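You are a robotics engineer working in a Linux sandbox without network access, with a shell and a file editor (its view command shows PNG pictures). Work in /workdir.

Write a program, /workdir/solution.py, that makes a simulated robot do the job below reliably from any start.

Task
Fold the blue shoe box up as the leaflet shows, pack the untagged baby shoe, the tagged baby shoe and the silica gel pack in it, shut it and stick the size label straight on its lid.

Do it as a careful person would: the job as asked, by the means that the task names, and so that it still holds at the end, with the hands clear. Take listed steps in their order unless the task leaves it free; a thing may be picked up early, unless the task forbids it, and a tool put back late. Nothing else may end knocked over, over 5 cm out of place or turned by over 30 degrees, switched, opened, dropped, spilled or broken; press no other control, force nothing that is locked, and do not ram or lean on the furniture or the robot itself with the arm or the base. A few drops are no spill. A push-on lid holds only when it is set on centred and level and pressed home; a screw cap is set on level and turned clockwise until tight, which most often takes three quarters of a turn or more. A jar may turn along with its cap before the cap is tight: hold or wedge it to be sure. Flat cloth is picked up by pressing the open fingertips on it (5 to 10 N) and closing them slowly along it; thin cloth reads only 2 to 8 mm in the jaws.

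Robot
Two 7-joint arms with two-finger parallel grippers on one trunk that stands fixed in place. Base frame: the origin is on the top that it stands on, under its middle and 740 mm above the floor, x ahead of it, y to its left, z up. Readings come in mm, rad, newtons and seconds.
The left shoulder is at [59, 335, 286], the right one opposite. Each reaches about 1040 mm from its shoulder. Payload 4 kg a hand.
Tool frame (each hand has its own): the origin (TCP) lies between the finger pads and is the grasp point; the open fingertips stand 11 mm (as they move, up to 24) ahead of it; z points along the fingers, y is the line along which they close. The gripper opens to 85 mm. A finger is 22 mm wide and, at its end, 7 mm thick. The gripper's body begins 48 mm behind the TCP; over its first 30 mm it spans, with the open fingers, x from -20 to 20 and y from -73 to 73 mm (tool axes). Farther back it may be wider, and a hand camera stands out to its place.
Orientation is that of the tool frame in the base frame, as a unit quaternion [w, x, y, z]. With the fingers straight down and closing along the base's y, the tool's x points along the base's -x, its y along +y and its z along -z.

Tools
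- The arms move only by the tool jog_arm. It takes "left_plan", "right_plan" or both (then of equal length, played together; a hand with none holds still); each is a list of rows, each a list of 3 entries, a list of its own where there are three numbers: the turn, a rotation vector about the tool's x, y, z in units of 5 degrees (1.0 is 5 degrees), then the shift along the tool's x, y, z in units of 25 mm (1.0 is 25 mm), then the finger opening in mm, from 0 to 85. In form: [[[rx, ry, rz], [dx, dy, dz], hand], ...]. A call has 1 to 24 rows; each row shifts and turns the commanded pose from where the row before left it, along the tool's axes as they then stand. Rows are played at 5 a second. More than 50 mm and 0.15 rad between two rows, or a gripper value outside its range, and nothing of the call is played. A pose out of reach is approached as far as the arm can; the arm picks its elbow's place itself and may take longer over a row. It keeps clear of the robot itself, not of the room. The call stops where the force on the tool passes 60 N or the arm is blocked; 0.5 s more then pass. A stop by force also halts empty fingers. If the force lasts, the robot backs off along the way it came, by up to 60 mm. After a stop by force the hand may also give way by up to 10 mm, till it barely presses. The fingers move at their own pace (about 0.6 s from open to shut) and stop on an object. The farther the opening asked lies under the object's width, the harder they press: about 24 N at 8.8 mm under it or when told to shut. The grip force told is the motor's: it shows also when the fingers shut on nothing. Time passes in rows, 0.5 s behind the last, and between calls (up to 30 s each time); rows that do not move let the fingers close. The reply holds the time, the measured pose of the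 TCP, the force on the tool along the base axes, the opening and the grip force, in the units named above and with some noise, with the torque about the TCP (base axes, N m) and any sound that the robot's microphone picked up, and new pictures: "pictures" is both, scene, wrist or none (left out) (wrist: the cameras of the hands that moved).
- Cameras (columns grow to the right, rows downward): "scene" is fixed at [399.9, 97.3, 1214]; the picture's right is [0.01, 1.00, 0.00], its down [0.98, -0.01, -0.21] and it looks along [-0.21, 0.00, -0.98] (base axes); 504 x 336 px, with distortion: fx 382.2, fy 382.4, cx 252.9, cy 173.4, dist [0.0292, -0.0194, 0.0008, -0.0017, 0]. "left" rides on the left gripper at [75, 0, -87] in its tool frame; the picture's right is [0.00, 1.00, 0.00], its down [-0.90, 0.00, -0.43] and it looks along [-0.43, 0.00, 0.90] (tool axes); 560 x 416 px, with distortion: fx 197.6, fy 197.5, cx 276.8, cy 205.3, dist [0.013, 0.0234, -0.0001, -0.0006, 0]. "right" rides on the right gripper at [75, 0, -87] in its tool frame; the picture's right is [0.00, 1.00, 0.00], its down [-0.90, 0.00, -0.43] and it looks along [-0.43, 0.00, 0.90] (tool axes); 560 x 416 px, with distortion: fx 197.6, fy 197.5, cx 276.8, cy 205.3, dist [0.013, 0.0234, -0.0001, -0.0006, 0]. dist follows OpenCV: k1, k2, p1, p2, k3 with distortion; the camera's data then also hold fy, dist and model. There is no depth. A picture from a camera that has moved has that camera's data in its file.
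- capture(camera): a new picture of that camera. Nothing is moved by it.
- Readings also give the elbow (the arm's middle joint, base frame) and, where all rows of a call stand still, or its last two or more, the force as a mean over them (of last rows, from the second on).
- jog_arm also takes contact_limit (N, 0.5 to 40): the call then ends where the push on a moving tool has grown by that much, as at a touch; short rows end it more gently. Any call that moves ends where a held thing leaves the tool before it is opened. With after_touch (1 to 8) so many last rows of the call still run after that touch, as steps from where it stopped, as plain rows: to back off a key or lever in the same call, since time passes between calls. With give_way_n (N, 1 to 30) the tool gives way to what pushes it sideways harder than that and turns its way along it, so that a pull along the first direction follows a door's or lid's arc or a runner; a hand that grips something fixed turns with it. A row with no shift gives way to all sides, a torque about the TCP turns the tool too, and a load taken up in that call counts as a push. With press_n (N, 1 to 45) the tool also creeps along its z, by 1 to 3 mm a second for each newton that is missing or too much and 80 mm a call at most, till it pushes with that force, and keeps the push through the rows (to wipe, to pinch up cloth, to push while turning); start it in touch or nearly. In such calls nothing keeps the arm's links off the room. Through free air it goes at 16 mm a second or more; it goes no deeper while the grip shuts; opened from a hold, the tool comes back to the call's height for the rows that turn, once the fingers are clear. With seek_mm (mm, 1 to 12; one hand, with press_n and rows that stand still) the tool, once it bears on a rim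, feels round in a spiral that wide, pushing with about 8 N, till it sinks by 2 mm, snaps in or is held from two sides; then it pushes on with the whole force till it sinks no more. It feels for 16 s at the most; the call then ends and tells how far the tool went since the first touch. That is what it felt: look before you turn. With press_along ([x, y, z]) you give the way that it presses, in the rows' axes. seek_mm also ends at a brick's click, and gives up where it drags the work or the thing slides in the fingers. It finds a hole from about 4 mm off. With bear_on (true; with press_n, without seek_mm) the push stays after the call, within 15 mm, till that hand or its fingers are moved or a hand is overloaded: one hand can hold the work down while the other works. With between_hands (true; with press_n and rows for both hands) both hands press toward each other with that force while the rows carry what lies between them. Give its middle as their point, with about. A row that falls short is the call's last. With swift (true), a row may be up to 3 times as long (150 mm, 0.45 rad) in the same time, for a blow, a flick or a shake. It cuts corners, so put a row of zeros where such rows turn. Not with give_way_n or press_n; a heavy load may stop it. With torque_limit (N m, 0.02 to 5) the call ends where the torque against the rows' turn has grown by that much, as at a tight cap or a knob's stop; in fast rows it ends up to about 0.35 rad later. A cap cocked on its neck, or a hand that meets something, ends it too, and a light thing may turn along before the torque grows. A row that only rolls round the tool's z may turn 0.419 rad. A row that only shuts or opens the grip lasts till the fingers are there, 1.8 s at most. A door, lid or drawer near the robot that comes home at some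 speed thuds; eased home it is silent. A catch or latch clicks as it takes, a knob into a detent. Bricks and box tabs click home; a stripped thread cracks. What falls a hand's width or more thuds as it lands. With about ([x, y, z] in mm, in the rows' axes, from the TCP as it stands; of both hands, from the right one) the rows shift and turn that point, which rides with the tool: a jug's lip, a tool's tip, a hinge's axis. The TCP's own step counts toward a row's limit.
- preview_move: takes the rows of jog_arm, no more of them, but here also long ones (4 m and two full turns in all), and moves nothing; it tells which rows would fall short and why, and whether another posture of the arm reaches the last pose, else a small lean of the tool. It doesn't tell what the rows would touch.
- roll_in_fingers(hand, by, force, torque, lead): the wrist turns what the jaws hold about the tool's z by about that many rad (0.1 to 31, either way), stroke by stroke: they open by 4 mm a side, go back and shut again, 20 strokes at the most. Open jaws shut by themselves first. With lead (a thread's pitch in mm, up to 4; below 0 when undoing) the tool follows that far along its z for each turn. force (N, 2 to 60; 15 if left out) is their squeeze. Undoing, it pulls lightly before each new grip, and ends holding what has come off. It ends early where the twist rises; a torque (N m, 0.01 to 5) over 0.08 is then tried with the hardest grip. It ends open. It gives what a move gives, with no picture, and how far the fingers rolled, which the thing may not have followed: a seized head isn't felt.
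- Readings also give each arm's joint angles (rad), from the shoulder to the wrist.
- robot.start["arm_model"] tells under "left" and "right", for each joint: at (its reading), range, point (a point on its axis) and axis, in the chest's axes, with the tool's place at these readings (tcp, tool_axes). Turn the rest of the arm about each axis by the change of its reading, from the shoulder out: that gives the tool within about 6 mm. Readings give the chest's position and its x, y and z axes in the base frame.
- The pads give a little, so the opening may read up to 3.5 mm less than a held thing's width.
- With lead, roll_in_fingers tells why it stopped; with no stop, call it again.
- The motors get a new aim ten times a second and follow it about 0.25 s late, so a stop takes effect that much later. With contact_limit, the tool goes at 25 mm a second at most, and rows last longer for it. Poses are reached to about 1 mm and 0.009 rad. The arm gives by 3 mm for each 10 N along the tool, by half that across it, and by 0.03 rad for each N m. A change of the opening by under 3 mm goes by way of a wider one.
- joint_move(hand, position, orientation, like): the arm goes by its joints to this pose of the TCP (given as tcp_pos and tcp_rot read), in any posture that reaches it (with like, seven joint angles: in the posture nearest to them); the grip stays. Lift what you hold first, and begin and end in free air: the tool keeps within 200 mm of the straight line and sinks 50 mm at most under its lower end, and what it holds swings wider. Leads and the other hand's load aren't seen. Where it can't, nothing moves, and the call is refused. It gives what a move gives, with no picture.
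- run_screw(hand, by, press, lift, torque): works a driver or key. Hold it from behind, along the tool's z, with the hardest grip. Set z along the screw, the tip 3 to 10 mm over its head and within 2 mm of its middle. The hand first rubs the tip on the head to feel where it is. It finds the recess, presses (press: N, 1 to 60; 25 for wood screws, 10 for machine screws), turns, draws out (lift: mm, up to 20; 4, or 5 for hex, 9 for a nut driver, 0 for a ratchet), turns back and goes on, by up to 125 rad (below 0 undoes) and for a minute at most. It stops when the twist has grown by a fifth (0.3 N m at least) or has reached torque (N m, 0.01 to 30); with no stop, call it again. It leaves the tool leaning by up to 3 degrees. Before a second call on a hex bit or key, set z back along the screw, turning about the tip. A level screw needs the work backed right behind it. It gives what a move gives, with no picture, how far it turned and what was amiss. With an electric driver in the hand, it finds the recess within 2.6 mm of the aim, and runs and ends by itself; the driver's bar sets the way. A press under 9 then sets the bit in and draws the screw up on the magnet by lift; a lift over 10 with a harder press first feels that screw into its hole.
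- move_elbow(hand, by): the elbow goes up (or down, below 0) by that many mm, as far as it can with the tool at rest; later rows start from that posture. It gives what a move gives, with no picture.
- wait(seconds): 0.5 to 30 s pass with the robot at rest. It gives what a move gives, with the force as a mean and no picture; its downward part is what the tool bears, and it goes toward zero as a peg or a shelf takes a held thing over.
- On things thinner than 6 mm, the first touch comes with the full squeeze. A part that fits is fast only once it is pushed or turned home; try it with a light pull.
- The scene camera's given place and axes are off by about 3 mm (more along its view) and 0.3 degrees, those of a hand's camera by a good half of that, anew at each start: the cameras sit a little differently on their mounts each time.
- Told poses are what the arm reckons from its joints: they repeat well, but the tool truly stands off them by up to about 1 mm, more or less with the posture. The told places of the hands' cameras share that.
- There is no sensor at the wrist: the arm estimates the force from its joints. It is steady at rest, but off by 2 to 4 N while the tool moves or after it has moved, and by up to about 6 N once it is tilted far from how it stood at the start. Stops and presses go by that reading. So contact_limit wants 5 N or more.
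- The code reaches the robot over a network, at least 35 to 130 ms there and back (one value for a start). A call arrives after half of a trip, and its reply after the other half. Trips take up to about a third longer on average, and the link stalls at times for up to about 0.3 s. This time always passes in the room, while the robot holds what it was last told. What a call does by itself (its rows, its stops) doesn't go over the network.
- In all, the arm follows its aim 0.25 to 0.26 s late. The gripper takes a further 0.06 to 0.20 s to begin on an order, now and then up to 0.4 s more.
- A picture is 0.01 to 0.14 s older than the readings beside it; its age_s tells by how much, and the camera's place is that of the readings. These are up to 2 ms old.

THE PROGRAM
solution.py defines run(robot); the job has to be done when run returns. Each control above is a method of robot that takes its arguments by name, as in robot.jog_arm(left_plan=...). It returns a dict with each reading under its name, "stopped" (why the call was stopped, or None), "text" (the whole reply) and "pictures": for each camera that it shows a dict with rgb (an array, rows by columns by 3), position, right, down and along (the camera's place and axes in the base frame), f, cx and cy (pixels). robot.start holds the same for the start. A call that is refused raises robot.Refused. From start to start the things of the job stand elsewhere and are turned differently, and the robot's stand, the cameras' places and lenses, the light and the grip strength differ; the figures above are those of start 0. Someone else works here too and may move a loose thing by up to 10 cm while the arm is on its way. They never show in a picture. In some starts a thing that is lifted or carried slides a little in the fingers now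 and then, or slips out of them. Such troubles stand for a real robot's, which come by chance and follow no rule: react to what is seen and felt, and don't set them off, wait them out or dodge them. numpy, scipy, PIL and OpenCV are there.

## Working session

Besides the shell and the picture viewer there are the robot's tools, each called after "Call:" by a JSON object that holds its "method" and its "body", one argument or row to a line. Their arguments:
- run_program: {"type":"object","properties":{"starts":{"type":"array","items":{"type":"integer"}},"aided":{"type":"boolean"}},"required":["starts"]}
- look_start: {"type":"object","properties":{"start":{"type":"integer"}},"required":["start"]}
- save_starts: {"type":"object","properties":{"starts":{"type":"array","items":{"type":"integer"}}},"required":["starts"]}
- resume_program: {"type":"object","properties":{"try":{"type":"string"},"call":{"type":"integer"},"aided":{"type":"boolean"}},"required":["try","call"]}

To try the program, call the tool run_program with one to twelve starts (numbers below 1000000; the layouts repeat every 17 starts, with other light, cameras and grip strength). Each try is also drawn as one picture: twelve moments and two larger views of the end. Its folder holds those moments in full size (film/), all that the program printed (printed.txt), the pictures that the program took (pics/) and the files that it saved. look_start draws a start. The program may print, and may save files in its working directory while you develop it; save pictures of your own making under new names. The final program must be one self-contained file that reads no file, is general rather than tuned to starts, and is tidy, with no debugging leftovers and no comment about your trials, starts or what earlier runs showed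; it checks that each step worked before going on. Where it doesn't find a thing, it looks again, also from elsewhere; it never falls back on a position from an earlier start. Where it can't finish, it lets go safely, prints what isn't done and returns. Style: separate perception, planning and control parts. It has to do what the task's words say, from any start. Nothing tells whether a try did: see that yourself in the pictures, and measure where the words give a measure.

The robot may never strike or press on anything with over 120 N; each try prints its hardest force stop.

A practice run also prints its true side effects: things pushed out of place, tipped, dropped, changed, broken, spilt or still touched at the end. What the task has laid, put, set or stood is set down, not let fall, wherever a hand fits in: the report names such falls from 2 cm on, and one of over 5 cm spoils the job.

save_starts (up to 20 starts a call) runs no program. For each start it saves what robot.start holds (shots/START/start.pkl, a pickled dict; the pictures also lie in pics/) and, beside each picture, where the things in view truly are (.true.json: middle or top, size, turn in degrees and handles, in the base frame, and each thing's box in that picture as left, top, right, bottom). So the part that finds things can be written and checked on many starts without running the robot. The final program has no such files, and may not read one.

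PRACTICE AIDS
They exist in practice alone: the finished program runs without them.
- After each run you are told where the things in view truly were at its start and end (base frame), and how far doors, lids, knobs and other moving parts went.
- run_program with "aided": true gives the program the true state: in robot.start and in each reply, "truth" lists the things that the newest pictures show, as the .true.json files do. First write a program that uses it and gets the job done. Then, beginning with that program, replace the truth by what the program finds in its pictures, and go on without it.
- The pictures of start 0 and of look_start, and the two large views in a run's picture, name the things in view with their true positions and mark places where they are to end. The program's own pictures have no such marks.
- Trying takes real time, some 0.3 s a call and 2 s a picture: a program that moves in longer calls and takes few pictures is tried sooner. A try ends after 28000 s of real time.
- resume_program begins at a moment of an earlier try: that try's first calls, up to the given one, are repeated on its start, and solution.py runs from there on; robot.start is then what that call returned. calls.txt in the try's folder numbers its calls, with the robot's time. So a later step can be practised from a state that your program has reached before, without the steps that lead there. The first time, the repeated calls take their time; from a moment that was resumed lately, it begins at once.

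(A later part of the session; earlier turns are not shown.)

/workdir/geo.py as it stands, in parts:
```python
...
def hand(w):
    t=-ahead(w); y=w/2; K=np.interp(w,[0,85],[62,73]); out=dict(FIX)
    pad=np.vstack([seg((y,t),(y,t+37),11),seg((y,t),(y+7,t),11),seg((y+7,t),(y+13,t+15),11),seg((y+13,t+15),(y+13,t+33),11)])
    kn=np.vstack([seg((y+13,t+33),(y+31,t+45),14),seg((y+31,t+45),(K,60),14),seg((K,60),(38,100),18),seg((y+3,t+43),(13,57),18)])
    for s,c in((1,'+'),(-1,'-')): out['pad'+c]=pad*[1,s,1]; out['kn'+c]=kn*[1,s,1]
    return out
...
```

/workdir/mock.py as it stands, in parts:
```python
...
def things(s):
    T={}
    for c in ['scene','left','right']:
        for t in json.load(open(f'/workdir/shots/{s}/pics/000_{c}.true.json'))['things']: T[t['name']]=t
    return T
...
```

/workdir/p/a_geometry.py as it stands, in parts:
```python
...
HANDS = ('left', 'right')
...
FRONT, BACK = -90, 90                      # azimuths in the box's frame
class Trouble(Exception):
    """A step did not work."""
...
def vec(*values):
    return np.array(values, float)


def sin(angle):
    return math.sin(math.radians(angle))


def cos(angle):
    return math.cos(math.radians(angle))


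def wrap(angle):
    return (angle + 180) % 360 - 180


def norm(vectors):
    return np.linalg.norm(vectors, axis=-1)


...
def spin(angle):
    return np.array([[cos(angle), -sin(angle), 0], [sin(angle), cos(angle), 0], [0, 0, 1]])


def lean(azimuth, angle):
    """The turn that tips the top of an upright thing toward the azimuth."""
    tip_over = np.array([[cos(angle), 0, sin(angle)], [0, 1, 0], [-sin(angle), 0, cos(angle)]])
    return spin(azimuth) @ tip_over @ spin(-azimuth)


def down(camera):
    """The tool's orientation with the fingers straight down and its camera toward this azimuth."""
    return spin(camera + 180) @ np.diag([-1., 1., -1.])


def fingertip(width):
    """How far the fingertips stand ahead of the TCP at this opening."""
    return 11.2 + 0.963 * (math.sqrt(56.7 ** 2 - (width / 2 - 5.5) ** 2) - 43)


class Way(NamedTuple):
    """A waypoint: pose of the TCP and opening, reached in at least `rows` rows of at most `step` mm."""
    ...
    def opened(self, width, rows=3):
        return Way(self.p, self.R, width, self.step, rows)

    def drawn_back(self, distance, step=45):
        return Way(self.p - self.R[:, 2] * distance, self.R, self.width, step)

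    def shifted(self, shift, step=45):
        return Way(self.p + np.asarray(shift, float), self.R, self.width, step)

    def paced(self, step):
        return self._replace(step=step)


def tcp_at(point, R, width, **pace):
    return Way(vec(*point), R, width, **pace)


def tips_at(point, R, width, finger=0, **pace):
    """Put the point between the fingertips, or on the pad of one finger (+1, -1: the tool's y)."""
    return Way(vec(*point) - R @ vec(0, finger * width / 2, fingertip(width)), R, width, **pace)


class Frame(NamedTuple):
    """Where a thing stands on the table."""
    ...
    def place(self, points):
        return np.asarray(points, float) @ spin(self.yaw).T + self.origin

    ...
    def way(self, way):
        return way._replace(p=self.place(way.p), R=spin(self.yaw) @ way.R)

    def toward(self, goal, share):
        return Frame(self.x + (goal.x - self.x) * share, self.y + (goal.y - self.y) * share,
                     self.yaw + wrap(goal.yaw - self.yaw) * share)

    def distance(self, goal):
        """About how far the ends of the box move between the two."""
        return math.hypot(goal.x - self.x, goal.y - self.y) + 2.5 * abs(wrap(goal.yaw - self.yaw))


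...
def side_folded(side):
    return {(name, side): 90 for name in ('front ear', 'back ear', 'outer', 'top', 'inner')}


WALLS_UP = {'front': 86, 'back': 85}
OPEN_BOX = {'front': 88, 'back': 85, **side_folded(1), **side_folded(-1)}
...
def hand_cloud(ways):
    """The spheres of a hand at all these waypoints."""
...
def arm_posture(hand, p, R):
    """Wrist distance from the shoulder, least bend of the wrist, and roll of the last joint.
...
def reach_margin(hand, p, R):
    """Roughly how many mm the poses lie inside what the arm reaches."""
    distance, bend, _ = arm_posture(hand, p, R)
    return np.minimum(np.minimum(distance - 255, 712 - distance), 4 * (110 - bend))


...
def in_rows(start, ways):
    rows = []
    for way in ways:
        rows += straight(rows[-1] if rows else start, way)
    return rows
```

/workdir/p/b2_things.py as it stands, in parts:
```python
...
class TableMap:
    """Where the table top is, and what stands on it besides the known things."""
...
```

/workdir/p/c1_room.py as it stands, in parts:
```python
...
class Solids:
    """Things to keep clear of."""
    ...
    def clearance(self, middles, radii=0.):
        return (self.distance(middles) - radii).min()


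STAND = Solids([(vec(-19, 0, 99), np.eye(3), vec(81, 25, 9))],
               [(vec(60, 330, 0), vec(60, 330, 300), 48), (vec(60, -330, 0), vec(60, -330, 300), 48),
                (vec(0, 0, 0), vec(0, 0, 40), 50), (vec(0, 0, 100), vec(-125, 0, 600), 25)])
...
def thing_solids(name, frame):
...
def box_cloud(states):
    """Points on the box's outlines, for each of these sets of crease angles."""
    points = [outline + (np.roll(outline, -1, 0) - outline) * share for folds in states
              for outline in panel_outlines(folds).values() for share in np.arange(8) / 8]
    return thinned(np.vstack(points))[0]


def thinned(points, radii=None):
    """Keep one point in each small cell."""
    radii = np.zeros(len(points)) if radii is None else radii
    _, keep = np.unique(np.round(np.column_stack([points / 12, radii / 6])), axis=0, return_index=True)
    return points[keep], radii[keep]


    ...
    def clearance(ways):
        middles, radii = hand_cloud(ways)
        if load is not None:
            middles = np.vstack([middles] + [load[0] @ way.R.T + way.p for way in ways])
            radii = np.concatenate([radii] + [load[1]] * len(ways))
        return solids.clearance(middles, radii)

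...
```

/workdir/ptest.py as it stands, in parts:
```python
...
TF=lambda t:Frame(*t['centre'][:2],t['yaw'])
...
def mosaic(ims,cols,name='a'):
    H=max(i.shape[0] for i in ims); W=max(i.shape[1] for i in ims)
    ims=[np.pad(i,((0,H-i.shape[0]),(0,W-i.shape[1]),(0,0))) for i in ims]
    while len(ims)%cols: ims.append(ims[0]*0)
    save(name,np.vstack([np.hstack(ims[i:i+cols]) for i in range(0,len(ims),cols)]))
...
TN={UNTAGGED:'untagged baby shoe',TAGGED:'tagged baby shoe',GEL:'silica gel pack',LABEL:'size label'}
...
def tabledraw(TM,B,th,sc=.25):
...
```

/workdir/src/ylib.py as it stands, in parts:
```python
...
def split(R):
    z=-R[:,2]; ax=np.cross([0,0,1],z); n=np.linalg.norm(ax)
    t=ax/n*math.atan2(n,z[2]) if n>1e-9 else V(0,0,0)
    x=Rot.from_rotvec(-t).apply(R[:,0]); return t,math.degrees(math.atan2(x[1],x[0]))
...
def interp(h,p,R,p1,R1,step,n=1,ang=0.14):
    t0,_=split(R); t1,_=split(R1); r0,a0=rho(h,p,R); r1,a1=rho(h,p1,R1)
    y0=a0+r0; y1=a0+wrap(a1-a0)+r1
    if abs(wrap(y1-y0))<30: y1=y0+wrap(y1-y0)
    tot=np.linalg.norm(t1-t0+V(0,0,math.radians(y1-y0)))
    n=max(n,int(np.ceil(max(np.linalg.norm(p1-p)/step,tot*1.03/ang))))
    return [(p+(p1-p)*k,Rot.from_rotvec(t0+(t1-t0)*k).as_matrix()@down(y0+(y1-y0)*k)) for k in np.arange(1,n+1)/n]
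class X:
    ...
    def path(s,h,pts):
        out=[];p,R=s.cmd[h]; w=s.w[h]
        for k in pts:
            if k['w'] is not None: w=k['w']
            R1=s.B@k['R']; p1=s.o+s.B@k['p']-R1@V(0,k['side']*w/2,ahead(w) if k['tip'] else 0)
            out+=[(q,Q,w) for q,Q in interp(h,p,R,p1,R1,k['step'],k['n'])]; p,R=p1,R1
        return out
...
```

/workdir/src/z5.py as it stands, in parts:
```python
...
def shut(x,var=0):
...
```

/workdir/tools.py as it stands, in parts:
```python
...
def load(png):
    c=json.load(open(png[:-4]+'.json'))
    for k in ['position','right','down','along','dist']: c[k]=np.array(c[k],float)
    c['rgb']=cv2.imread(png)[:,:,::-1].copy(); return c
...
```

View /workdir/v/a.png

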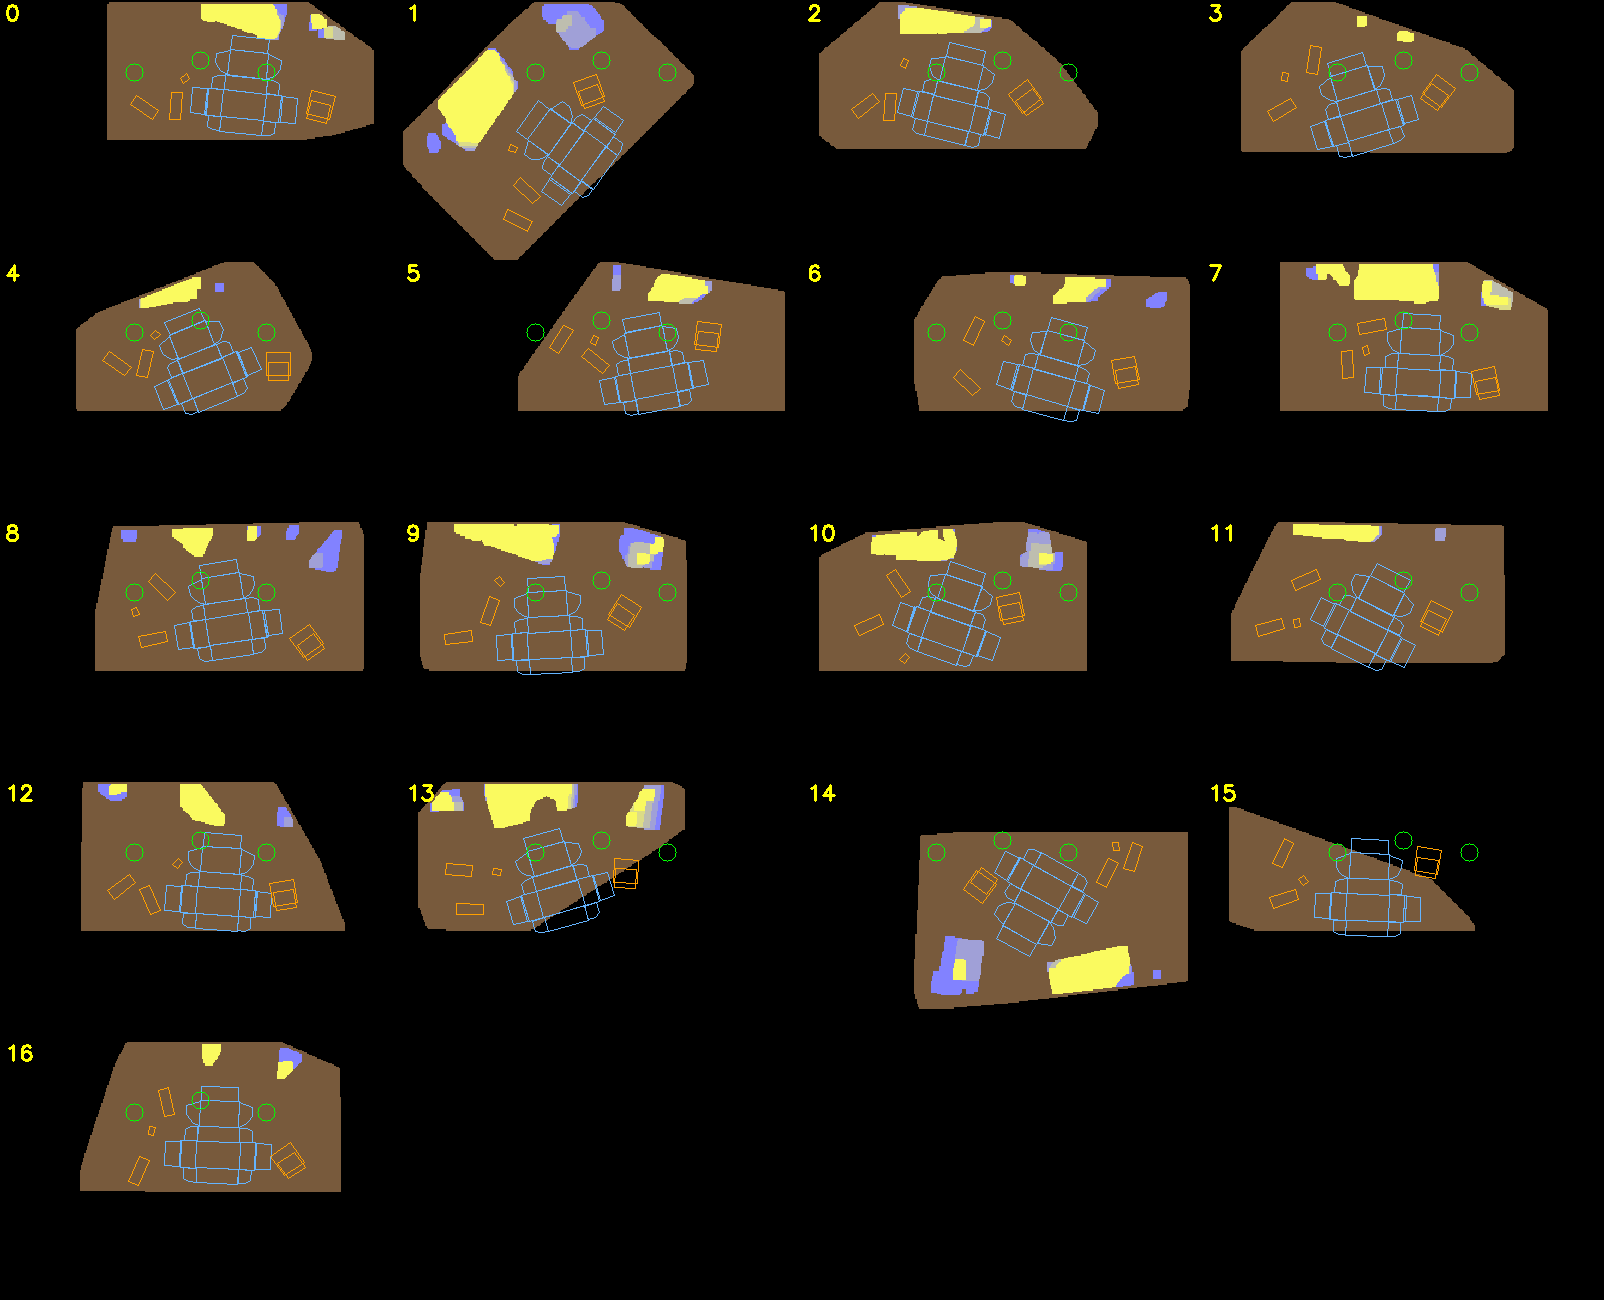

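```bash
cd /workdir && python -c "
import pickle;d=pickle.load(open('shots/0/start.pkl','rb'))
for j in d['arm_model']['left']['joints'] if 'joints' in d['arm_model']['left'] else d['arm_model']['left'].items(): print(j)" | cut -c1-200 | head -12
cat > p/c2_scripts.py <<'EOF'

# ======================================================================================
# Planning: the moves that fold the box
#
# All are given in the box's frame, for a working hand on its +u side and a holding hand that comes
# from the other side; `on_side` mirrors them.
# ======================================================================================

OUT, IN = 0, 180                            # azimuths on the working hand's side
UPRIGHT = down(FRONT)
WALL_MIDDLE = 104.5                         # u of a finished side wall


def on_side(side, way):
    return way if side > 0 else way._replace(p=way.p * (-1, 1, 1), R=way.R * np.outer((-1, 1, 1), (1, -1, 1)))


class Script(NamedTuple):
    """Named runs of waypoints for the two hands, and the edge that the working hand lifts first."""
    work: dict
    hold: dict = {}
    edge: object = None

    def ways(self):
        """All waypoints of the working hand and of the holding hand."""
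        return sum(self.work.values(), self.edge.ways() if self.edge else []), sum(self.hold.values(), [])


class Crease:
    """Places measured outward from a crease; the jaws close across it.

    A flat panel is lifted by pushing the outer finger against its free edge and swinging it up by
    friction. It springs back part of the way, which leaves room for the finger to run under it.
    """

    def __init__(self, point, azimuth, length, camera):
        self.point, self.azimuth, self.length, self.R = vec(*point, 0), azimuth, length, down(camera)
        self.out = spin(azimuth)[:, 0]
        self.outer = 1 if self.R[:, 1] @ self.out > 0 else -1

    def finger(self, out, z, tilt, width=55, which=1, **pace):
        """The tip of the outer finger (which = 1) or the inner one (-1) at this place."""
        return tips_at(self.point + self.out * out + (0, 0, z), lean(self.azimuth, tilt) @ self.R, width,
                       which * self.outer, **pace)

    def jaws(self, out, z, width, tilt=0, **pace):
        return tcp_at(self.point + self.out * out + (0, 0, z), lean(self.azimuth, tilt) @ self.R, width, **pace)

    def above(self):
        return self.finger(self.length + 9, 120, 6)

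    def beside(self):
        return [self.finger(self.length + 9, 15, 6), self.finger(self.length + 9, -0.7, 6, step=6)]

    def against(self, out):
        return self.finger(out, -0.7, 6, step=5)

    def arc(self, edge, squeeze):
        """Swing up the edge that was felt at `edge`, pressed in by `squeeze`."""
        angles = (1.5, 3.5, 6, 10, 15, 21, 28, 35, 42, 50, 58)[:11 if self.length > 76 else 10]
        radii = self.length - np.interp(angles, [0, 12, 40, 70], [squeeze, squeeze + 1.5, squeeze + 1.5, 5])
        ways = [self.finger(edge - self.length + radius * cos(angle), radius * sin(angle), 6)
                for angle, radius in zip(angles, radii)]
        off, angle = self.length + 16, angles[-1] - 5
        return ways + [self.finger(off * cos(angle), off * sin(angle), 10), self.finger(self.length + 9, 45, 20)]

    def ramp(self):
        """Run the outer finger under the lifted panel and stand it up between the jaws."""
        scale = self.length / 75
        return [self.finger(self.length + 1, 6, 20, step=20), self.finger(self.length - 11, 7, 20),
                self.finger(43.5 * scale, 25 * scale, 20, step=12), self.finger(23.5 * scale, 38 * scale, 15, step=15),
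                self.finger(9.5, 42 * scale, 5)]

    def ways(self):
        return [self.above()] + self.beside() + self.arc(self.length, 5)


def pressing(point, R, width=0, depth=3):
    """Fingertips that come down on the flat card, and leave it again."""
    over, near = tips_at((*point, 110), R, width), tips_at((*point, 14), R, width)
    return {'start': [over], 'press': [near, tips_at((*point, -depth), R, width, step=6)],
            'leave': [near.paced(8), over]}


def wall_grip(z, width, v=-5, **pace):
    return tcp_at((min(WALL_MIDDLE, 109.8 - width / 2), v, z), UPRIGHT, width, **pace)


def front_wall_script():
    """The wall is folded far over and held there, so that it springs back to about upright."""
    wall = Crease((80, -66.5), FRONT, 75, OUT)

    def over(angle):
        return wall.finger(60 * cos(angle) + 1.5 * sin(angle), 1.5 + 60 * sin(angle) - 1.5 * cos(angle), 0)

    return Script({'fold': [wall.finger(83, 45, 20), *wall.ramp(), wall.finger(-10, 58, 0, step=15),
                            *map(over, (110, 120, 130, 136, 142, 148, 154))],
                   'leave': [*map(over, (140, 125, 110, 95)), wall.jaws(0, 64, 40, rows=2), wall.jaws(0, 125, 40)]},
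                  pressing((-22, 20), lean(IN, 15) @ lean(BACK, 6) @ UPRIGHT, depth=5),
                  Crease((45, -66.5), FRONT, 75, OUT))


def back_wall_script():
    """The wall is raised by its ear, which the hand then keeps to hold the box."""
    ear = Crease((105, 97), OUT, 63, BACK)

    def held(wall, fold, rise=0):
        turn = lean(FRONT, wall) @ lean(OUT, 90 - fold)
        return tips_at(vec(105, 66.5, 1.5 + rise) + turn @ (0, 6, 36), turn @ lean(BACK, 50) @ down(BACK), 0)

    loose = held(88, 55, 3).opened(24)
    return Script({'pinch': [*ear.ramp(), ear.jaws(0, 56, 20, rows=2), held(0, 90).opened(20, 1), held(0, 90).opened(0)],
                   'raise': [*(held(wall, 90) for wall in (3, 7, 12, 18, 25, 33, 41, 48)),
                             *map(held, (55, 62, 68, 74, 79, 85, 90), (85, 78, 71, 64, 58, 55, 55))],
                   'bear': [held(90, 55, -9).paced(4)],
                   'leave': [held(88, 55, 3).paced(4), *(held(88, fold, 3) for fold in (75, 100, 80, 60)),
                             loose, loose.drawn_back(110), tips_at((200, -20, 130), lean(OUT, 15) @ UPRIGHT, 0)]},
                  pressing((-50, 28), lean(FRONT, 15) @ UPRIGHT), ear)


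def ears_script(back_ear_out):
    """Both ears of a side are pushed far in, so that they stay across the end of the floor."""
    def tips(u, v, z, out, forward, **pace):
        return tips_at((u, v, z), lean(FRONT, forward) @ lean(OUT, out) @ UPRIGHT, 0, **pace)

    def behind_ear(angle, z=16, radius=42, gap=15):
        return tips(105 + radius * cos(angle) + gap * sin(angle), -67.5 + radius * sin(angle) - gap * cos(angle), z,
                    25, -8 * max(0, angle - 60) / 90)

    def astride(u, v, width, z=46, **pace):
        """The jaws astride the front wall, the outer finger at (u, v)."""
        return Crease((u, 0), FRONT, 0, OUT).finger(-v, z, 0, width, **pace)

    if back_ear_out:
        behind = [(200, 0, 110, 30, 0), (195, 45, 40, 47, 0), (195, 92, 24, 47, 0), (158, 90, 22, 47, 0),
                  (157, 70, 22, 47, 0), (155, 50, 22, 47, 0), (148, 32, 22, 45, 8), (132, 20, 24, 35, 14),
                  (112, 16, 28, 25, 18), (90, 20, 32, 20, 22)]
    else:
        behind = [(190, 5, 110, 15, 20), (170, 38, 26, 15, 20), (150, 30, 24, 15, 20), (132, 20, 24, 15, 20),
                  (112, 16, 28, 15, 20), (90, 20, 32, 15, 22)]
    return Script({
        'start': [tips(*behind[0])],
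        'back': [*(tips(*place) for place in behind[1:]), tips(74, 32, 36, 15, 24), tips(66, 44, 38, 15, 25),
                 tips(65, 47, 38, 15, 25, rows=5), tips(80, 15, 45, 15, 22), tips(90, 0, 95, 15, 15),
                 tips(170, -70, 120, 20, 0), behind_ear(-40, 110, 50, 30)],
        'front': [behind_ear(-40, 16, 50, 30), *map(behind_ear, (*range(-30, 121, 15), 105, 90, 75, 60)),
                  behind_ear(60, 100, gap=28), astride(165, -84, 58, 110)],
        'squeeze': [astride(165, -84, 58), astride(108, -84, 58, step=12), astride(106, -68.5, 45, rows=2),
                    astride(72, -68.5, 45, step=12), astride(72, -68.5, 30), astride(72, -68.5, 16, rows=4)],
        'leave': [astride(72, -68.5, 30), astride(72, -68.5, 45, rows=2), astride(104, -68.5, 45, step=12),
                  astride(130, -78, 54, step=12), astride(134, -78, 54, 120)]})


def side_wall_script():
    """The side panel is raised by its inner wall, which is then rolled in over the ears and squeezed flat."""
    inner, middle = Crease((186.5, -5), OUT, 79, FRONT), Crease((0, -5), OUT, 0, FRONT)

    def carried(angle, width=0, **pace):
        tilt, grip = 10 * (angle - 20) / 68, 56 - 3 * (angle - 20) / 68
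        return middle.jaws(108 + 81.8 * cos(angle + 1) - grip * sin(tilt), 1.5 + 81.8 * sin(angle + 1) + grip * cos(tilt),
                           width, -tilt, **pace)

    def pushing(u, z, tilt, width, **pace):
        return middle.finger(u, z, tilt, width, which=-1, **pace)

    return Script({
        'pinch': [inner.finger(80, 6, 20, step=20), inner.finger(67, 7, 20), inner.finger(45, 30, 20, step=12),
                  inner.finger(22, 52, 15, step=15), inner.finger(3, 62, 5), carried(20, 20, rows=2), carried(20, rows=3)],
        'raise': [*map(carried, (28, 36, 45, 54, 63, 72, 80, 86, 89, 89, 89))],
        'let go': [carried(89, 40, rows=2), inner.jaws(-60, 135, 60), inner.jaws(-30, 130, 60), inner.jaws(0, 120, 60),
                   inner.jaws(10, 175, 60), inner.jaws(70, 170, 0, 15)],
        'tip in': [pushing(235, 95, 15, 0), pushing(175, 95, 15, 0, step=20), pushing(135, 105, 15, 0, step=15),
                   pushing(105, 110, 12, 0, step=15), pushing(84, 104, 8, 0, step=12), pushing(70, 92, 0, 0, step=12),
                   pushing(66, 82, -8, 0, rows=3)],
        'straddle': [*(pushing(66, 82, -8, width) for width in range(6, 73, 6)), pushing(66, 80, 0, 72),
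                     pushing(66, 78, 8, 72)],
        'roll': [pushing(*place) for place in ((66, 78, 12, 62), (66, 77, 12, 53), (66, 76, 12, 45), (66, 72, 10, 44),
                                               (66, 66, 8, 44), (67, 60, 6, 43))],
        'flatten': [pushing(*place) for place in ((69, 54, 4, 41), (72, 48, 2, 38), (76, 43, 0, 34), (80, 39, 0, 30),
                                                  (85, 36, 0, 25), (90, 34, 0, 20), (95, 33, 0, 15))]},
        edge=Crease((186.5, 20), OUT, 79, FRONT))


def latch_press(width, depth):
    """With the jaws set to this width, press the wall's top down with the palm, and come up again."""
    return [wall_grip(36, 13.5, rows=2), wall_grip(36, width, rows=3), wall_grip(depth, width, step=8),
            wall_grip(depth, width, rows=2), wall_grip(36, width, rows=2)]


LID_CREASE = vec(0, 66.5 + 75.5 * cos(85), 1.5 + 75.5 * sin(85))     # with the back wall at 85 degrees
LID_OPEN = -5                               # the lid's lean toward the front, from the vertical


def flap_script():
    """The lid's flap is pinched at its corner and folded far over."""
    def held(fold, width=0, **pace):
        turn = lean(FRONT, LID_OPEN + fold)
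        corner = LID_CREASE + lean(FRONT, LID_OPEN) @ (0, 0, 129) + turn @ (60, 0, 36)
        return tips_at(corner, turn @ lean(OUT, 45) @ down(OUT), 0, **pace)._replace(width=width)

    def wall(z, width, **pace):
        return tcp_at((-WALL_MIDDLE, -25 - (z - 45) * 0.36, z), lean(FRONT, 20) @ UPRIGHT, width, **pace)

    return Script({'start': [held(0, 50).drawn_back(90)], 'pinch': [held(0, 50, step=20), held(0, rows=3)],
                   'fold': [*map(held, (*range(8, 105, 8), *[108] * 6))],
                   'leave': [*map(held, (96, 84, 72, 60)), held(58, 30, rows=3), held(58, 30).drawn_back(80)]},
                  {'start': [wall(120, 30)], 'pinch': [wall(45, 30, step=20), wall(45, 0, rows=3)],
                   'leave': [wall(45, 30, rows=3), wall(120, 30)]})


def wing_script():
    """A wing is folded in and carries the lid forward until it dips inside the side wall."""
    def held(lid, fold, width=0, **pace):
        tip = lean(FRONT, lid)
        turn = tip @ spin(-fold)
        return tips_at(LID_CREASE + tip @ (97, 0, 0) + turn @ (54, 0, 72), turn @ lean(OUT, 22) @ down(OUT), 0,
                       **pace)._replace(width=width)

    loose = held(40, 92, 20, rows=3)
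    aside = loose.drawn_back(55).shifted((70, 0, 30))
    return Script({'start': [held(LID_OPEN, 0, 40).drawn_back(70)],
                   'pinch': [held(LID_OPEN, 0, 40, step=20), held(LID_OPEN, 0, rows=4)],
                   'fold': [held(LID_OPEN, fold) for fold in (*range(7, 92, 7), 97, 97)],
                   'lower': [held(lid, np.interp(lid, [30, 42], [96, 92])) for lid in (3, 10, 17, 24, 30, 35, 40)],
                   'leave': [loose, loose.drawn_back(45), aside._replace(R=lean(FRONT, 40) @ spin(-92) @ lean(OUT, 5) @ down(OUT))],
                   'away': [tips_at((230, -90, 220), lean(FRONT, 20) @ UPRIGHT, 85)]})


def lid_script():
    """One finger on the lid and one on the flap fold the flap under; the lid is lowered so and pushed shut."""
    def astride(lid, fold, width=None, tilt=None, **pace):
        crease = Crease((20, 0), BACK, 0, OUT)
        _, v, z = LID_CREASE + lean(FRONT, lid) @ (0, 1.5, 129 - 47)
        return crease.finger(v, z, 90 - lid - fold / 2 if tilt is None else -tilt,
                             94 * cos(fold / 2) + 3 * sin(fold / 2) if width is None else width, **pace)

    def on_lid(z, **pace):
        return tips_at((0, -45, z), UPRIGHT, 85, **pace)

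    return Script({'start': [tips_at((170, -40, 290), lean(FRONT, 10) @ down(-20), 85), astride(41, 57, 85).drawn_back(70)],
                   'take': [astride(41, 57, 85).drawn_back(1, step=15)],
                   'fold': [*(astride(42, fold) for fold in (62, 68, 75, 82, 90)),
                            *(astride(44, fold) for fold in (98, 106, 113, 120, 125, 125))],
                   'lower': [astride(lid, 125) for lid in (48, 52, 55, 58, 61)],
                   'push': [astride(62, 0, 60, 28, rows=2), astride(64, 0, 75, 24, rows=2), astride(66, 0, 85, 20, rows=2),
                            *(astride(lid, 0, 85, 16) for lid in (70, 75, 80, 84, 88, 90, 92, 92))],
                   'leave': [astride(90, 0, 85, 16).drawn_back(60), on_lid(140)],
                   'press': [on_lid(84), on_lid(72, step=4), on_lid(72, rows=8), on_lid(100, step=10), on_lid(160)]})
EOF
cat > /tmp/t3.py <<'EOF'
# compare new scripts with the old experiment code
import sys; sys.path.insert(0,'/workdir')
from ptest import *
old={}; exec(''.join(open('/workdir/src/%s.py'%n).read() for n in 'ylib y4 y5 y7 z1 z2 z3 z4 z5'.split()),old)
class FX(old['X']):
    def __init__(s): s.rec={'left':[],'right':[]}; s.w={'left':0,'right':0}; s.seen=[]; s.T={'blue shoe box':dict(centre=(0,0,0),yaw=0)}; s.T_back=90; s.inlean=10; s.early=True; s.clicks=0
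    def go(s,plans,**k):
        for h,v in plans.items():
            for q in v:
                if q['w'] is not None: s.w[h]=q['w']
                w=s.w[h]; s.rec[h].append(Way(q['p']-q['R']@vec(0,q['side']*w/2,fingertip(w) if q['tip'] else 0),q['R'],w))
    def frame(s,*a): pass
    def wait(s,t): pass
    def cap(s,c): pass
old['Edge'].stage1=lambda *a,**k:None
def cmp(name,new,rec):
    bad=[]
    for ph,ws in new.items():
        for i,w in enumerate(ws):
            d=min(norm(w.p-o.p)+50*np.abs(w.R-o.R).max()+abs(w.width-o.width) for o in rec)
            if d>2.5: bad.append('%s[%d]:%.0f'%(ph,i,d))
    print(name,bad)
M=lambda sc,s:{k:[on_side(s,w) for w in v] for k,v in sc.items()}
x=FX(); old['front'](x,'right','left',1); S=front_wall_script(); cmp('front',S.work,x.rec['left']); cmp('fronthold',S.hold,x.rec['right'])
x=FX(); old['back'](x,'right','left',1); S=back_wall_script(); cmp('back',M(S.work,-1),x.rec['right']); cmp('backhold',M(S.hold,-1),x.rec['left'])
for k,f in ((1,'back_ear'),(-1,'back_ear2')):
    x=FX(); old[f](x,'left',k); old['front_ear'](x,'left',k); cmp(f,M(ears_script(k==1).work,k),x.rec['left'])
x=FX(); old['raise_side'](x,'left',-1); old['roll'](x,'left',-1); cmp('side',M(side_wall_script().work,-1),x.rec['left'])
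x=FX(); old['shut'](x); S=flap_script(); cmp('flap',M(S.work,-1),x.rec['right']); cmp('flaphold',M(S.hold,-1),x.rec['left']); cmp('wing',M(wing_script().work,-1),x.rec['right']); cmp('lid',lid_script().work,x.rec['left'])
EOF
python /tmp/t3.py
```

```text
('at', [-0.17418, 0.31538, 0.49602, 1.40726, -0.14905, 1.45648, -2.47505])
('range', [[-3.05433, 3.05433], [-2.19911, 2.19911], [-3.05433, 3.05433], [0.03491, 2.53073], [-3.05433, 3.05433], [-2.04204, 2.04204], [-3.05433, 3.05433]])
('point', [[60.0, 330.0, -128.3], [59.1, 335.3, 0.0], [122.2, 352.9, 200.0], [190.3, 359.2, 399.1], [356.9, 482.2, 374.3], [439.7, 547.1, 362.2], [439.7, 547.0, 194.8]])
('axis', [[0.0, 0.0, -1.0], [-0.1733, 0.9849, 0.0], [0.3055, 0.0538, 0.9507], [-0.5981, 0.7877, 0.1476], [0.7808, 0.6143, -0.1143], [-0.6183, 0.7859, 0.0001], [-0.0003, -0.0002, -1.0]])
('slides', [False, False, False, False, False, False, False])
('tcp', [439.7, 546.9, 52.7])
('tool_axes', [[-1.0, -0.0001, 0.0003], [-0.0001, 1.0, -0.0002], [-0.0003, -0.0002, -1.0]])
front ['leave[5]:61']
fronthold ['start[0]:40', 'leave[1]:40']
back ['leave[0]:4', 'leave[1]:29', 'leave[2]:51', 'leave[3]:33', 'leave[4]:9', 'leave[5]:28', 'leave[6]:137', 'leave[7]:239']
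backhold ['start[0]:15', 'leave[1]:15']
back_ear []
back_ear2 []
side []
flap []
flaphold ['start[0]:13', 'pinch[0]:24', 'pinch[1]:24', 'leave[0]:24', 'leave[1]:13']
wing []
lid ['fold[9]:7', 'fold[10]:7', 'lower[0]:7', 'lower[1]:6', 'lower[2]:6', 'lower[3]:6', 'lower[4]:6', 'leave[1]:20', 'press[3]:16', 'press[4]:40']
```

```bash
cd /workdir && sed -i 's/return tcp_at((-WALL_MIDDLE, -25 - (z - 45)/return tips_at((-WALL_MIDDLE, -25 - (z - 45)/' p/c2_scripts.py && cat > p/c3_places.py <<'EOF'

# ======================================================================================
# Planning: where the box stands for each stretch of the job
# ======================================================================================

def hand_on(frame, side):
    return 'left' if side * sin(frame.yaw) > 0 else 'right'


def short(wanted, margin):
    return max(0., wanted - margin)


def arm_margin(hand, p, R):
    """How well an arm reaches all these poses, the last joint's range included."""
    return min(reach_margin(hand, p, R).min(), 2 * (172 - np.abs(arm_posture(hand, p, R)[2]).max()))


def stacked(ways):
    return np.array([way.p for way in ways]), np.array([way.R for way in ways])


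class Stretch:
    """What some scripts need of the box's place: reach, room, and the table under the points they press on."""

    def __init__(self, side, scripts, states, feet):
        self.side, self.feet = side, vec(*((u * side, v, 0) for u, v in feet))
        ways = {1: [], -1: []}
        for worker, script in scripts:
            for own, run in zip((1, -1), script.ways()):
                ways[own * worker] += [on_side(worker, way) for way in (in_rows(run[0], run) if run else [])]
        self.poses = {own: stacked(run[::2]) for own, run in ways.items()}
        self.hands = thinned(*hand_cloud(ways[1] + ways[-1]))
        self.box = box_cloud(states)

    def margins(self, frame, room):
        """Weight, wanted margin and actual margin of each need, the cheapest to reckon first."""
        yield 2, 30, room.clutter.inside(frame.place(self.feet)).min()
        for own, (p, R) in self.poses.items():
            yield 1, 25, arm_margin(hand_on(frame, own), frame.place(p), spin(frame.yaw) @ R)
        box = frame.place(self.box)
        yield 3, 20, min(room.clearance(box), STAND.clearance(box[box[:, 2] > 10]))
        yield 3, 15, (room + STAND).clearance(frame.place(self.hands[0]), self.hands[1])


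def first_stretch(side):
    return Stretch(side, [(side, front_wall_script()), (-side, back_wall_script()), (side, ears_script(True)),
                          (side, side_wall_script())],
                   [{'front': 86, 'back': angle} for angle in (0, 8, 16, 25, 40, 60, 85)],
                   [(-22, 10), (WALL_MIDDLE, -5), (-180, 90), (250, 35)])


def second_stretch(side):
    holding = Script({'hold': [wall_grip(z, 30, 0) for z in (55, 130)]})
    return Stretch(side, [(side, ears_script(False)), (side, side_wall_script()), (-side, holding)],
                   [{**WALLS_UP, **side_folded(-side)}], [(WALL_MIDDLE, -5), (-WALL_MIDDLE, -5), (250, 35)])


def last_stretch(side):
    inside = Script({'in': [tips_at((u, 0, 40), down(OUT), 22) for u in (-70, 70)]})
    return Stretch(side, [(side, lid_script()), (-side, flap_script()), (side, wing_script()), (-side, wing_script()),
                          (side, inside), (-side, inside)], [OPEN_BOX], [(108, -40), (-108, -40)])


def slide_path(start, goal, cloud, room):
    """The frames along the roomiest of a few ways to slide the box, and how much room it lacks."""
    def frames(corners):
        path = []
        for one, two in zip(corners, corners[1:]):
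            steps = math.ceil(one.distance(two) / 20)
            path += [one.toward(two, (i + 1) / steps) for i in range(steps)]
        return path

    wanted = min(15, room.clearance(start.place(cloud)) - 2)
    best = (math.inf, None)
    for corners in ((start, goal), (start, goal._replace(yaw=start.yaw), goal), (start, start._replace(x=goal.x), goal),
                    (start, start._replace(y=goal.y), goal), (start, start._replace(yaw=goal.yaw), goal)):
        path = frames(corners)
        lack = short(wanted, min((room.clearance(frame.place(cloud)) for frame in path), default=wanted))
        best = min(best, (lack, path), key=lambda entry: entry[0])
        if lack == 0:
            break
    return best


def choose_place(stretches, box, folds, room):
    """One of the stretches, and the frames through which the box is slid to a place that suits it."""
    cloud = box_cloud([folds])
    places = [box] + [Frame(x, y, wrap(10 * round(box.yaw / 10) + turn)) for x in range(250, 640, 15)
                      for y in range(-400, 401, 25) for turn in range(-60, 61, 10)]
    best = (math.inf, None, None, None)
    for place in sorted(places, key=box.distance):
        effort = box.distance(place) / 25 + 10 * (place is not box)
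        for stretch in stretches:
            cost, least = effort, math.inf
            for weight, wanted, margin in stretch.margins(place, room) if cost < best[0] else ():
                cost, least = cost + weight * short(wanted, margin), min(least, margin)
                if cost >= best[0] or least < -25:
                    break
            if cost < best[0] and least >= -25:
                lack, path = slide_path(box, place, cloud, room)
                best = min(best, (cost + 3 * lack, stretch, path, least), key=lambda entry: entry[0])
    if best[1] is None:
        raise Trouble('there is no place where both arms can work on the box')
    return best[1:3]


def pusher(path, room):
    """The hand and the waypoints (box's frame) with which the flat blank is best pressed and slid along a path."""
    choices = []
    for hand, u, v, camera, tilt in itertools.product(HANDS, (0, 70, -70, 150, -150), (40, 105), (FRONT, BACK), (0, 15, -15, 28, -28)):
        if v < 100 or abs(u) < 100:
            press = pressing((u, v), lean(FRONT, tilt) @ down(camera), 85, 1.5 - 11 * sin(abs(tilt)))
            ways = [frame.way(way) for frame in (path[0], path[-1]) for way in press['start'] + press['press']]
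            ways += [frame.way(press['press'][-1]) for frame in path]
            cost = abs(u) / 20 + v / 30 + abs(tilt) / 3 + abs(camera - FRONT) / 60 + short(25, arm_margin(hand, *stacked(ways))) \
                + 3 * short(15, (room + STAND).clearance(*hand_cloud(ways)))
            choices.append((cost, hand, press))
    return min(choices, key=lambda choice: choice[0])[1:]
EOF
cat >> ptest.py <<'EOF'
def layout(s):
    T=things(s); B=TF(T['blue shoe box']); th={n:TF(T[t]) for n,t in TN.items()}
    TM=TableMap.__new__(TableMap); TM.edges,TM.gaps=pickle.load(open('/workdir/tables.pkl','rb'))[s]
    if s not in (1,14): TM.edges=vec((1,0,-{0:396,11:409}.get(s,450)),(-1,0,-300),(0,1,-850),(0,-1,-850))
    return B,th,TM
def roomof(th,TM): return sum((thing_solids(n,F) for n,F in th.items()),Solids(clutter=TM))
EOF
cat > /tmp/t4.py <<'EOF'
import sys; sys.path.insert(0,'/workdir')
from ptest import *
t=time.time(); S1=[first_stretch(s) for s in (1,-1)]; S2={s:second_stretch(s) for s in (1,-1)}; S3=[last_stretch(s) for s in (1,-1)]; print(time.time()-t,len(S1[0].hands[0]),len(S1[0].box))
ims=[]
for s in map(int,sys.argv[1:]) if sys.argv[1:] else range(17):
    B,th,TM=layout(s); room=roomof(th,TM); t=time.time(); o=[]; cur=B; D=[(B,{},(90,90,120))]
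    try:
        for i in range(3):
            st,path=choose_place([S1,i and [S2[-side]],S3][i],cur,[{},i and {**WALLS_UP,**side_folded(side)},OPEN_BOX][i],room)
            if i==0:
                side=st.side
                if path: h,pr=pusher([cur]+path,room); o.append('%s %s'%(h[0],pr['press'][1].p.round()))
            goal=path[-1] if path else cur; lack=slide_path(cur,goal,box_cloud([[{},{**WALLS_UP,**side_folded(side)},OPEN_BOX][i]]),room)[0]
            o.append('s%+d (%.0f %.0f %.0f) %s lack %.0f'%(st.side,*goal,[round(m[2]) for m in st.margins(goal,room)],lack)); cur=goal
            D.append((goal,[WALLS_UP,{**WALLS_UP,**side_folded(side)},OPEN_BOX][i],[(0,255,255),(255,0,255),(255,255,255)][i]))
    except Trouble as e: o.append(str(e))
    print(s,'%.0fs'%(time.time()-t),*o,sep=' | ',flush=True)
    im=tabledraw(TM,D,th,.2); cv2.putText(im,str(s),(5,20),0,.7,(255,255,0),2); ims.append(im)
mosaic(ims,4)
EOF
timeout 550 python /tmp/t4.py
```

```text
0.29283928871154785 3890 998
0 | 5s | r [ 0. 40. 10.] | s+1 (385 175 100) [17, 28, 1, 20, 31] lack 0 | s-1 (340 175 100) [33, 29, 78, 27, 44] lack 0 | s+1 (295 125 80) [43, 5, 9, 96, 65] lack 0
1 | 15s | l [ 0. 40. 10.] | s-1 (445 -125 130) [182, 19, 20, 11, -20] lack 0 | s+1 (445 -125 110) [106, 35, 188, 99, 104] lack 0 | s-1 (355 -200 160) [213, 11, 14, 40, 17] lack 0
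2 | 3s | l [ 0. 40. 10.] | s-1 (385 -150 90) [60, 20, 66, 17, 20] lack 0 | s+1 (385 -150 90) [60, 68, 92, 58, 43] lack 0 | s-1 (310 -125 100) [82, 17, -3, 55, 55] lack 0
3 | 2s | l [ 0. 40. 10.] | s-1 (385 -100 100) [42, 21, 101, 26, 16] lack 0 | s+1 (385 -100 100) [42, 19, 124, 58, 36] lack 0 | s-1 (310 -125 100) [82, 17, -3, 87, 81] lack 0
4 | 5s | l [ 0. 40. 10.] | s-1 (415 -25 90) [30, 4, 41, 27, 17] lack 0 | s+1 (415 -25 90) [30, 93, 168, 114, 89] lack 0 | s+1 (295 125 80) [97, 5, 9, 61, 66] lack 0
5 | 9s | r [ 0. 40. 10.] | s+1 (370 250 100) [86, 42, -13, -10, 26] lack 0 | s-1 (370 250 100) [57, 50, 52, 81, 84] lack 0 | s+1 (310 175 80) [82, 4, 5, 36, 71] lack 0
6 | 8s | r [ 0. 40. 10.] | s+1 (400 225 100) [56, 62, -16, 21, 20] lack 0 | s-1 (400 225 100) [27, 79, 57, 78, 69] lack 0 | s+1 (310 150 80) [82, 0, 13, 102, 48] lack 0
7 | 4s | l [ 0. 40. 10.] | s+1 (415 25 90) [30, 41, 4, 27, 13] lack 0 | s-1 (415 25 90) [30, 168, 93, 66, 68] lack 0 | s+1 (295 125 80) [97, 5, 9, 70, 66] lack 0
8 | 4s | r [ 0. 40. 10.] | s+1 (415 125 90) [30, 89, 6, 28, 17] lack 0 | s-1 (415 125 90) [30, 127, 76, 51, 58] lack 0 | s+1 (310 125 80) [82, -3, 17, 145, 81] lack 0
9 | 3s | l [ 0. 40. 10.] | s-1 (385 -150 90) [60, 20, 66, 24, 22] lack 0 | s+1 (385 -150 90) [60, 68, 92, 91, 63] lack 0 | s-1 (310 -125 100) [82, 17, -3, 44, 65] lack 0
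10 | 10s | l [ 0. 40. 10.] | s-1 (385 -225 80) [71, -15, 49, -2, 11] lack 15 | s+1 (385 -225 80) [42, 65, 65, 124, 110] lack 0 | s-1 (310 -150 100) [82, 13, 0, 35, 70] lack 0
11 | 5s | l [ 0. 40. 10.] | s-1 (385 -175 80) [30, 1, 28, 20, 36] lack 0 | s+1 (355 -175 80) [31, 81, 43, 116, 81] lack 0 | s-1 (310 -150 100) [41, 13, 0, 108, 72] lack 0
12 | 10s | l [ 0. 40. 10.] | s+1 (400 75 80) [27, 79, 8, 14, -2] lack 0 | s-1 (415 100 90) [30, 136, 80, 35, 25] lack 0 | s+1 (310 125 80) [82, -3, 17, 80, 59] lack 0
13 | 4s | l [ 0. 40. 10.] | s-1 (385 -150 90) [60, 20, 66, 24, 22] lack 0 | s+1 (385 -150 90) [60, 68, 92, 94, 74] lack 0 | s-1 (310 -125 100) [82, 17, -3, 64, 71] lack 0
14 | 27s | l [-150.   40.   10.] | s+1 (445 -175 -60) [68, -23, 25, 0, -17] lack 16 | s-1 (550 25 -10) [159, 17, 27, 48, 17] lack 0 | s+1 (295 175 20) [255, 24, -13, 96, 4] lack 0
15 | 3s | l [ 0. 40. 10.] | s-1 (385 -150 90) [60, 20, 66, 24, 22] lack 0 | s+1 (385 -150 90) [60, 68, 92, 144, 123] lack 0 | s-1 (310 -125 100) [82, 17, -3, 70, 81] lack 0
16 | 6s | l [ 0. 40. 10.] | s+1 (415 25 90) [30, 41, 4, 27, 25] lack 0 | s-1 (415 50 90) [30, 156, 88, 57, 17] lack 0 | s+1 (295 125 80) [97, 5, 9, 86, 66] lack 0
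```

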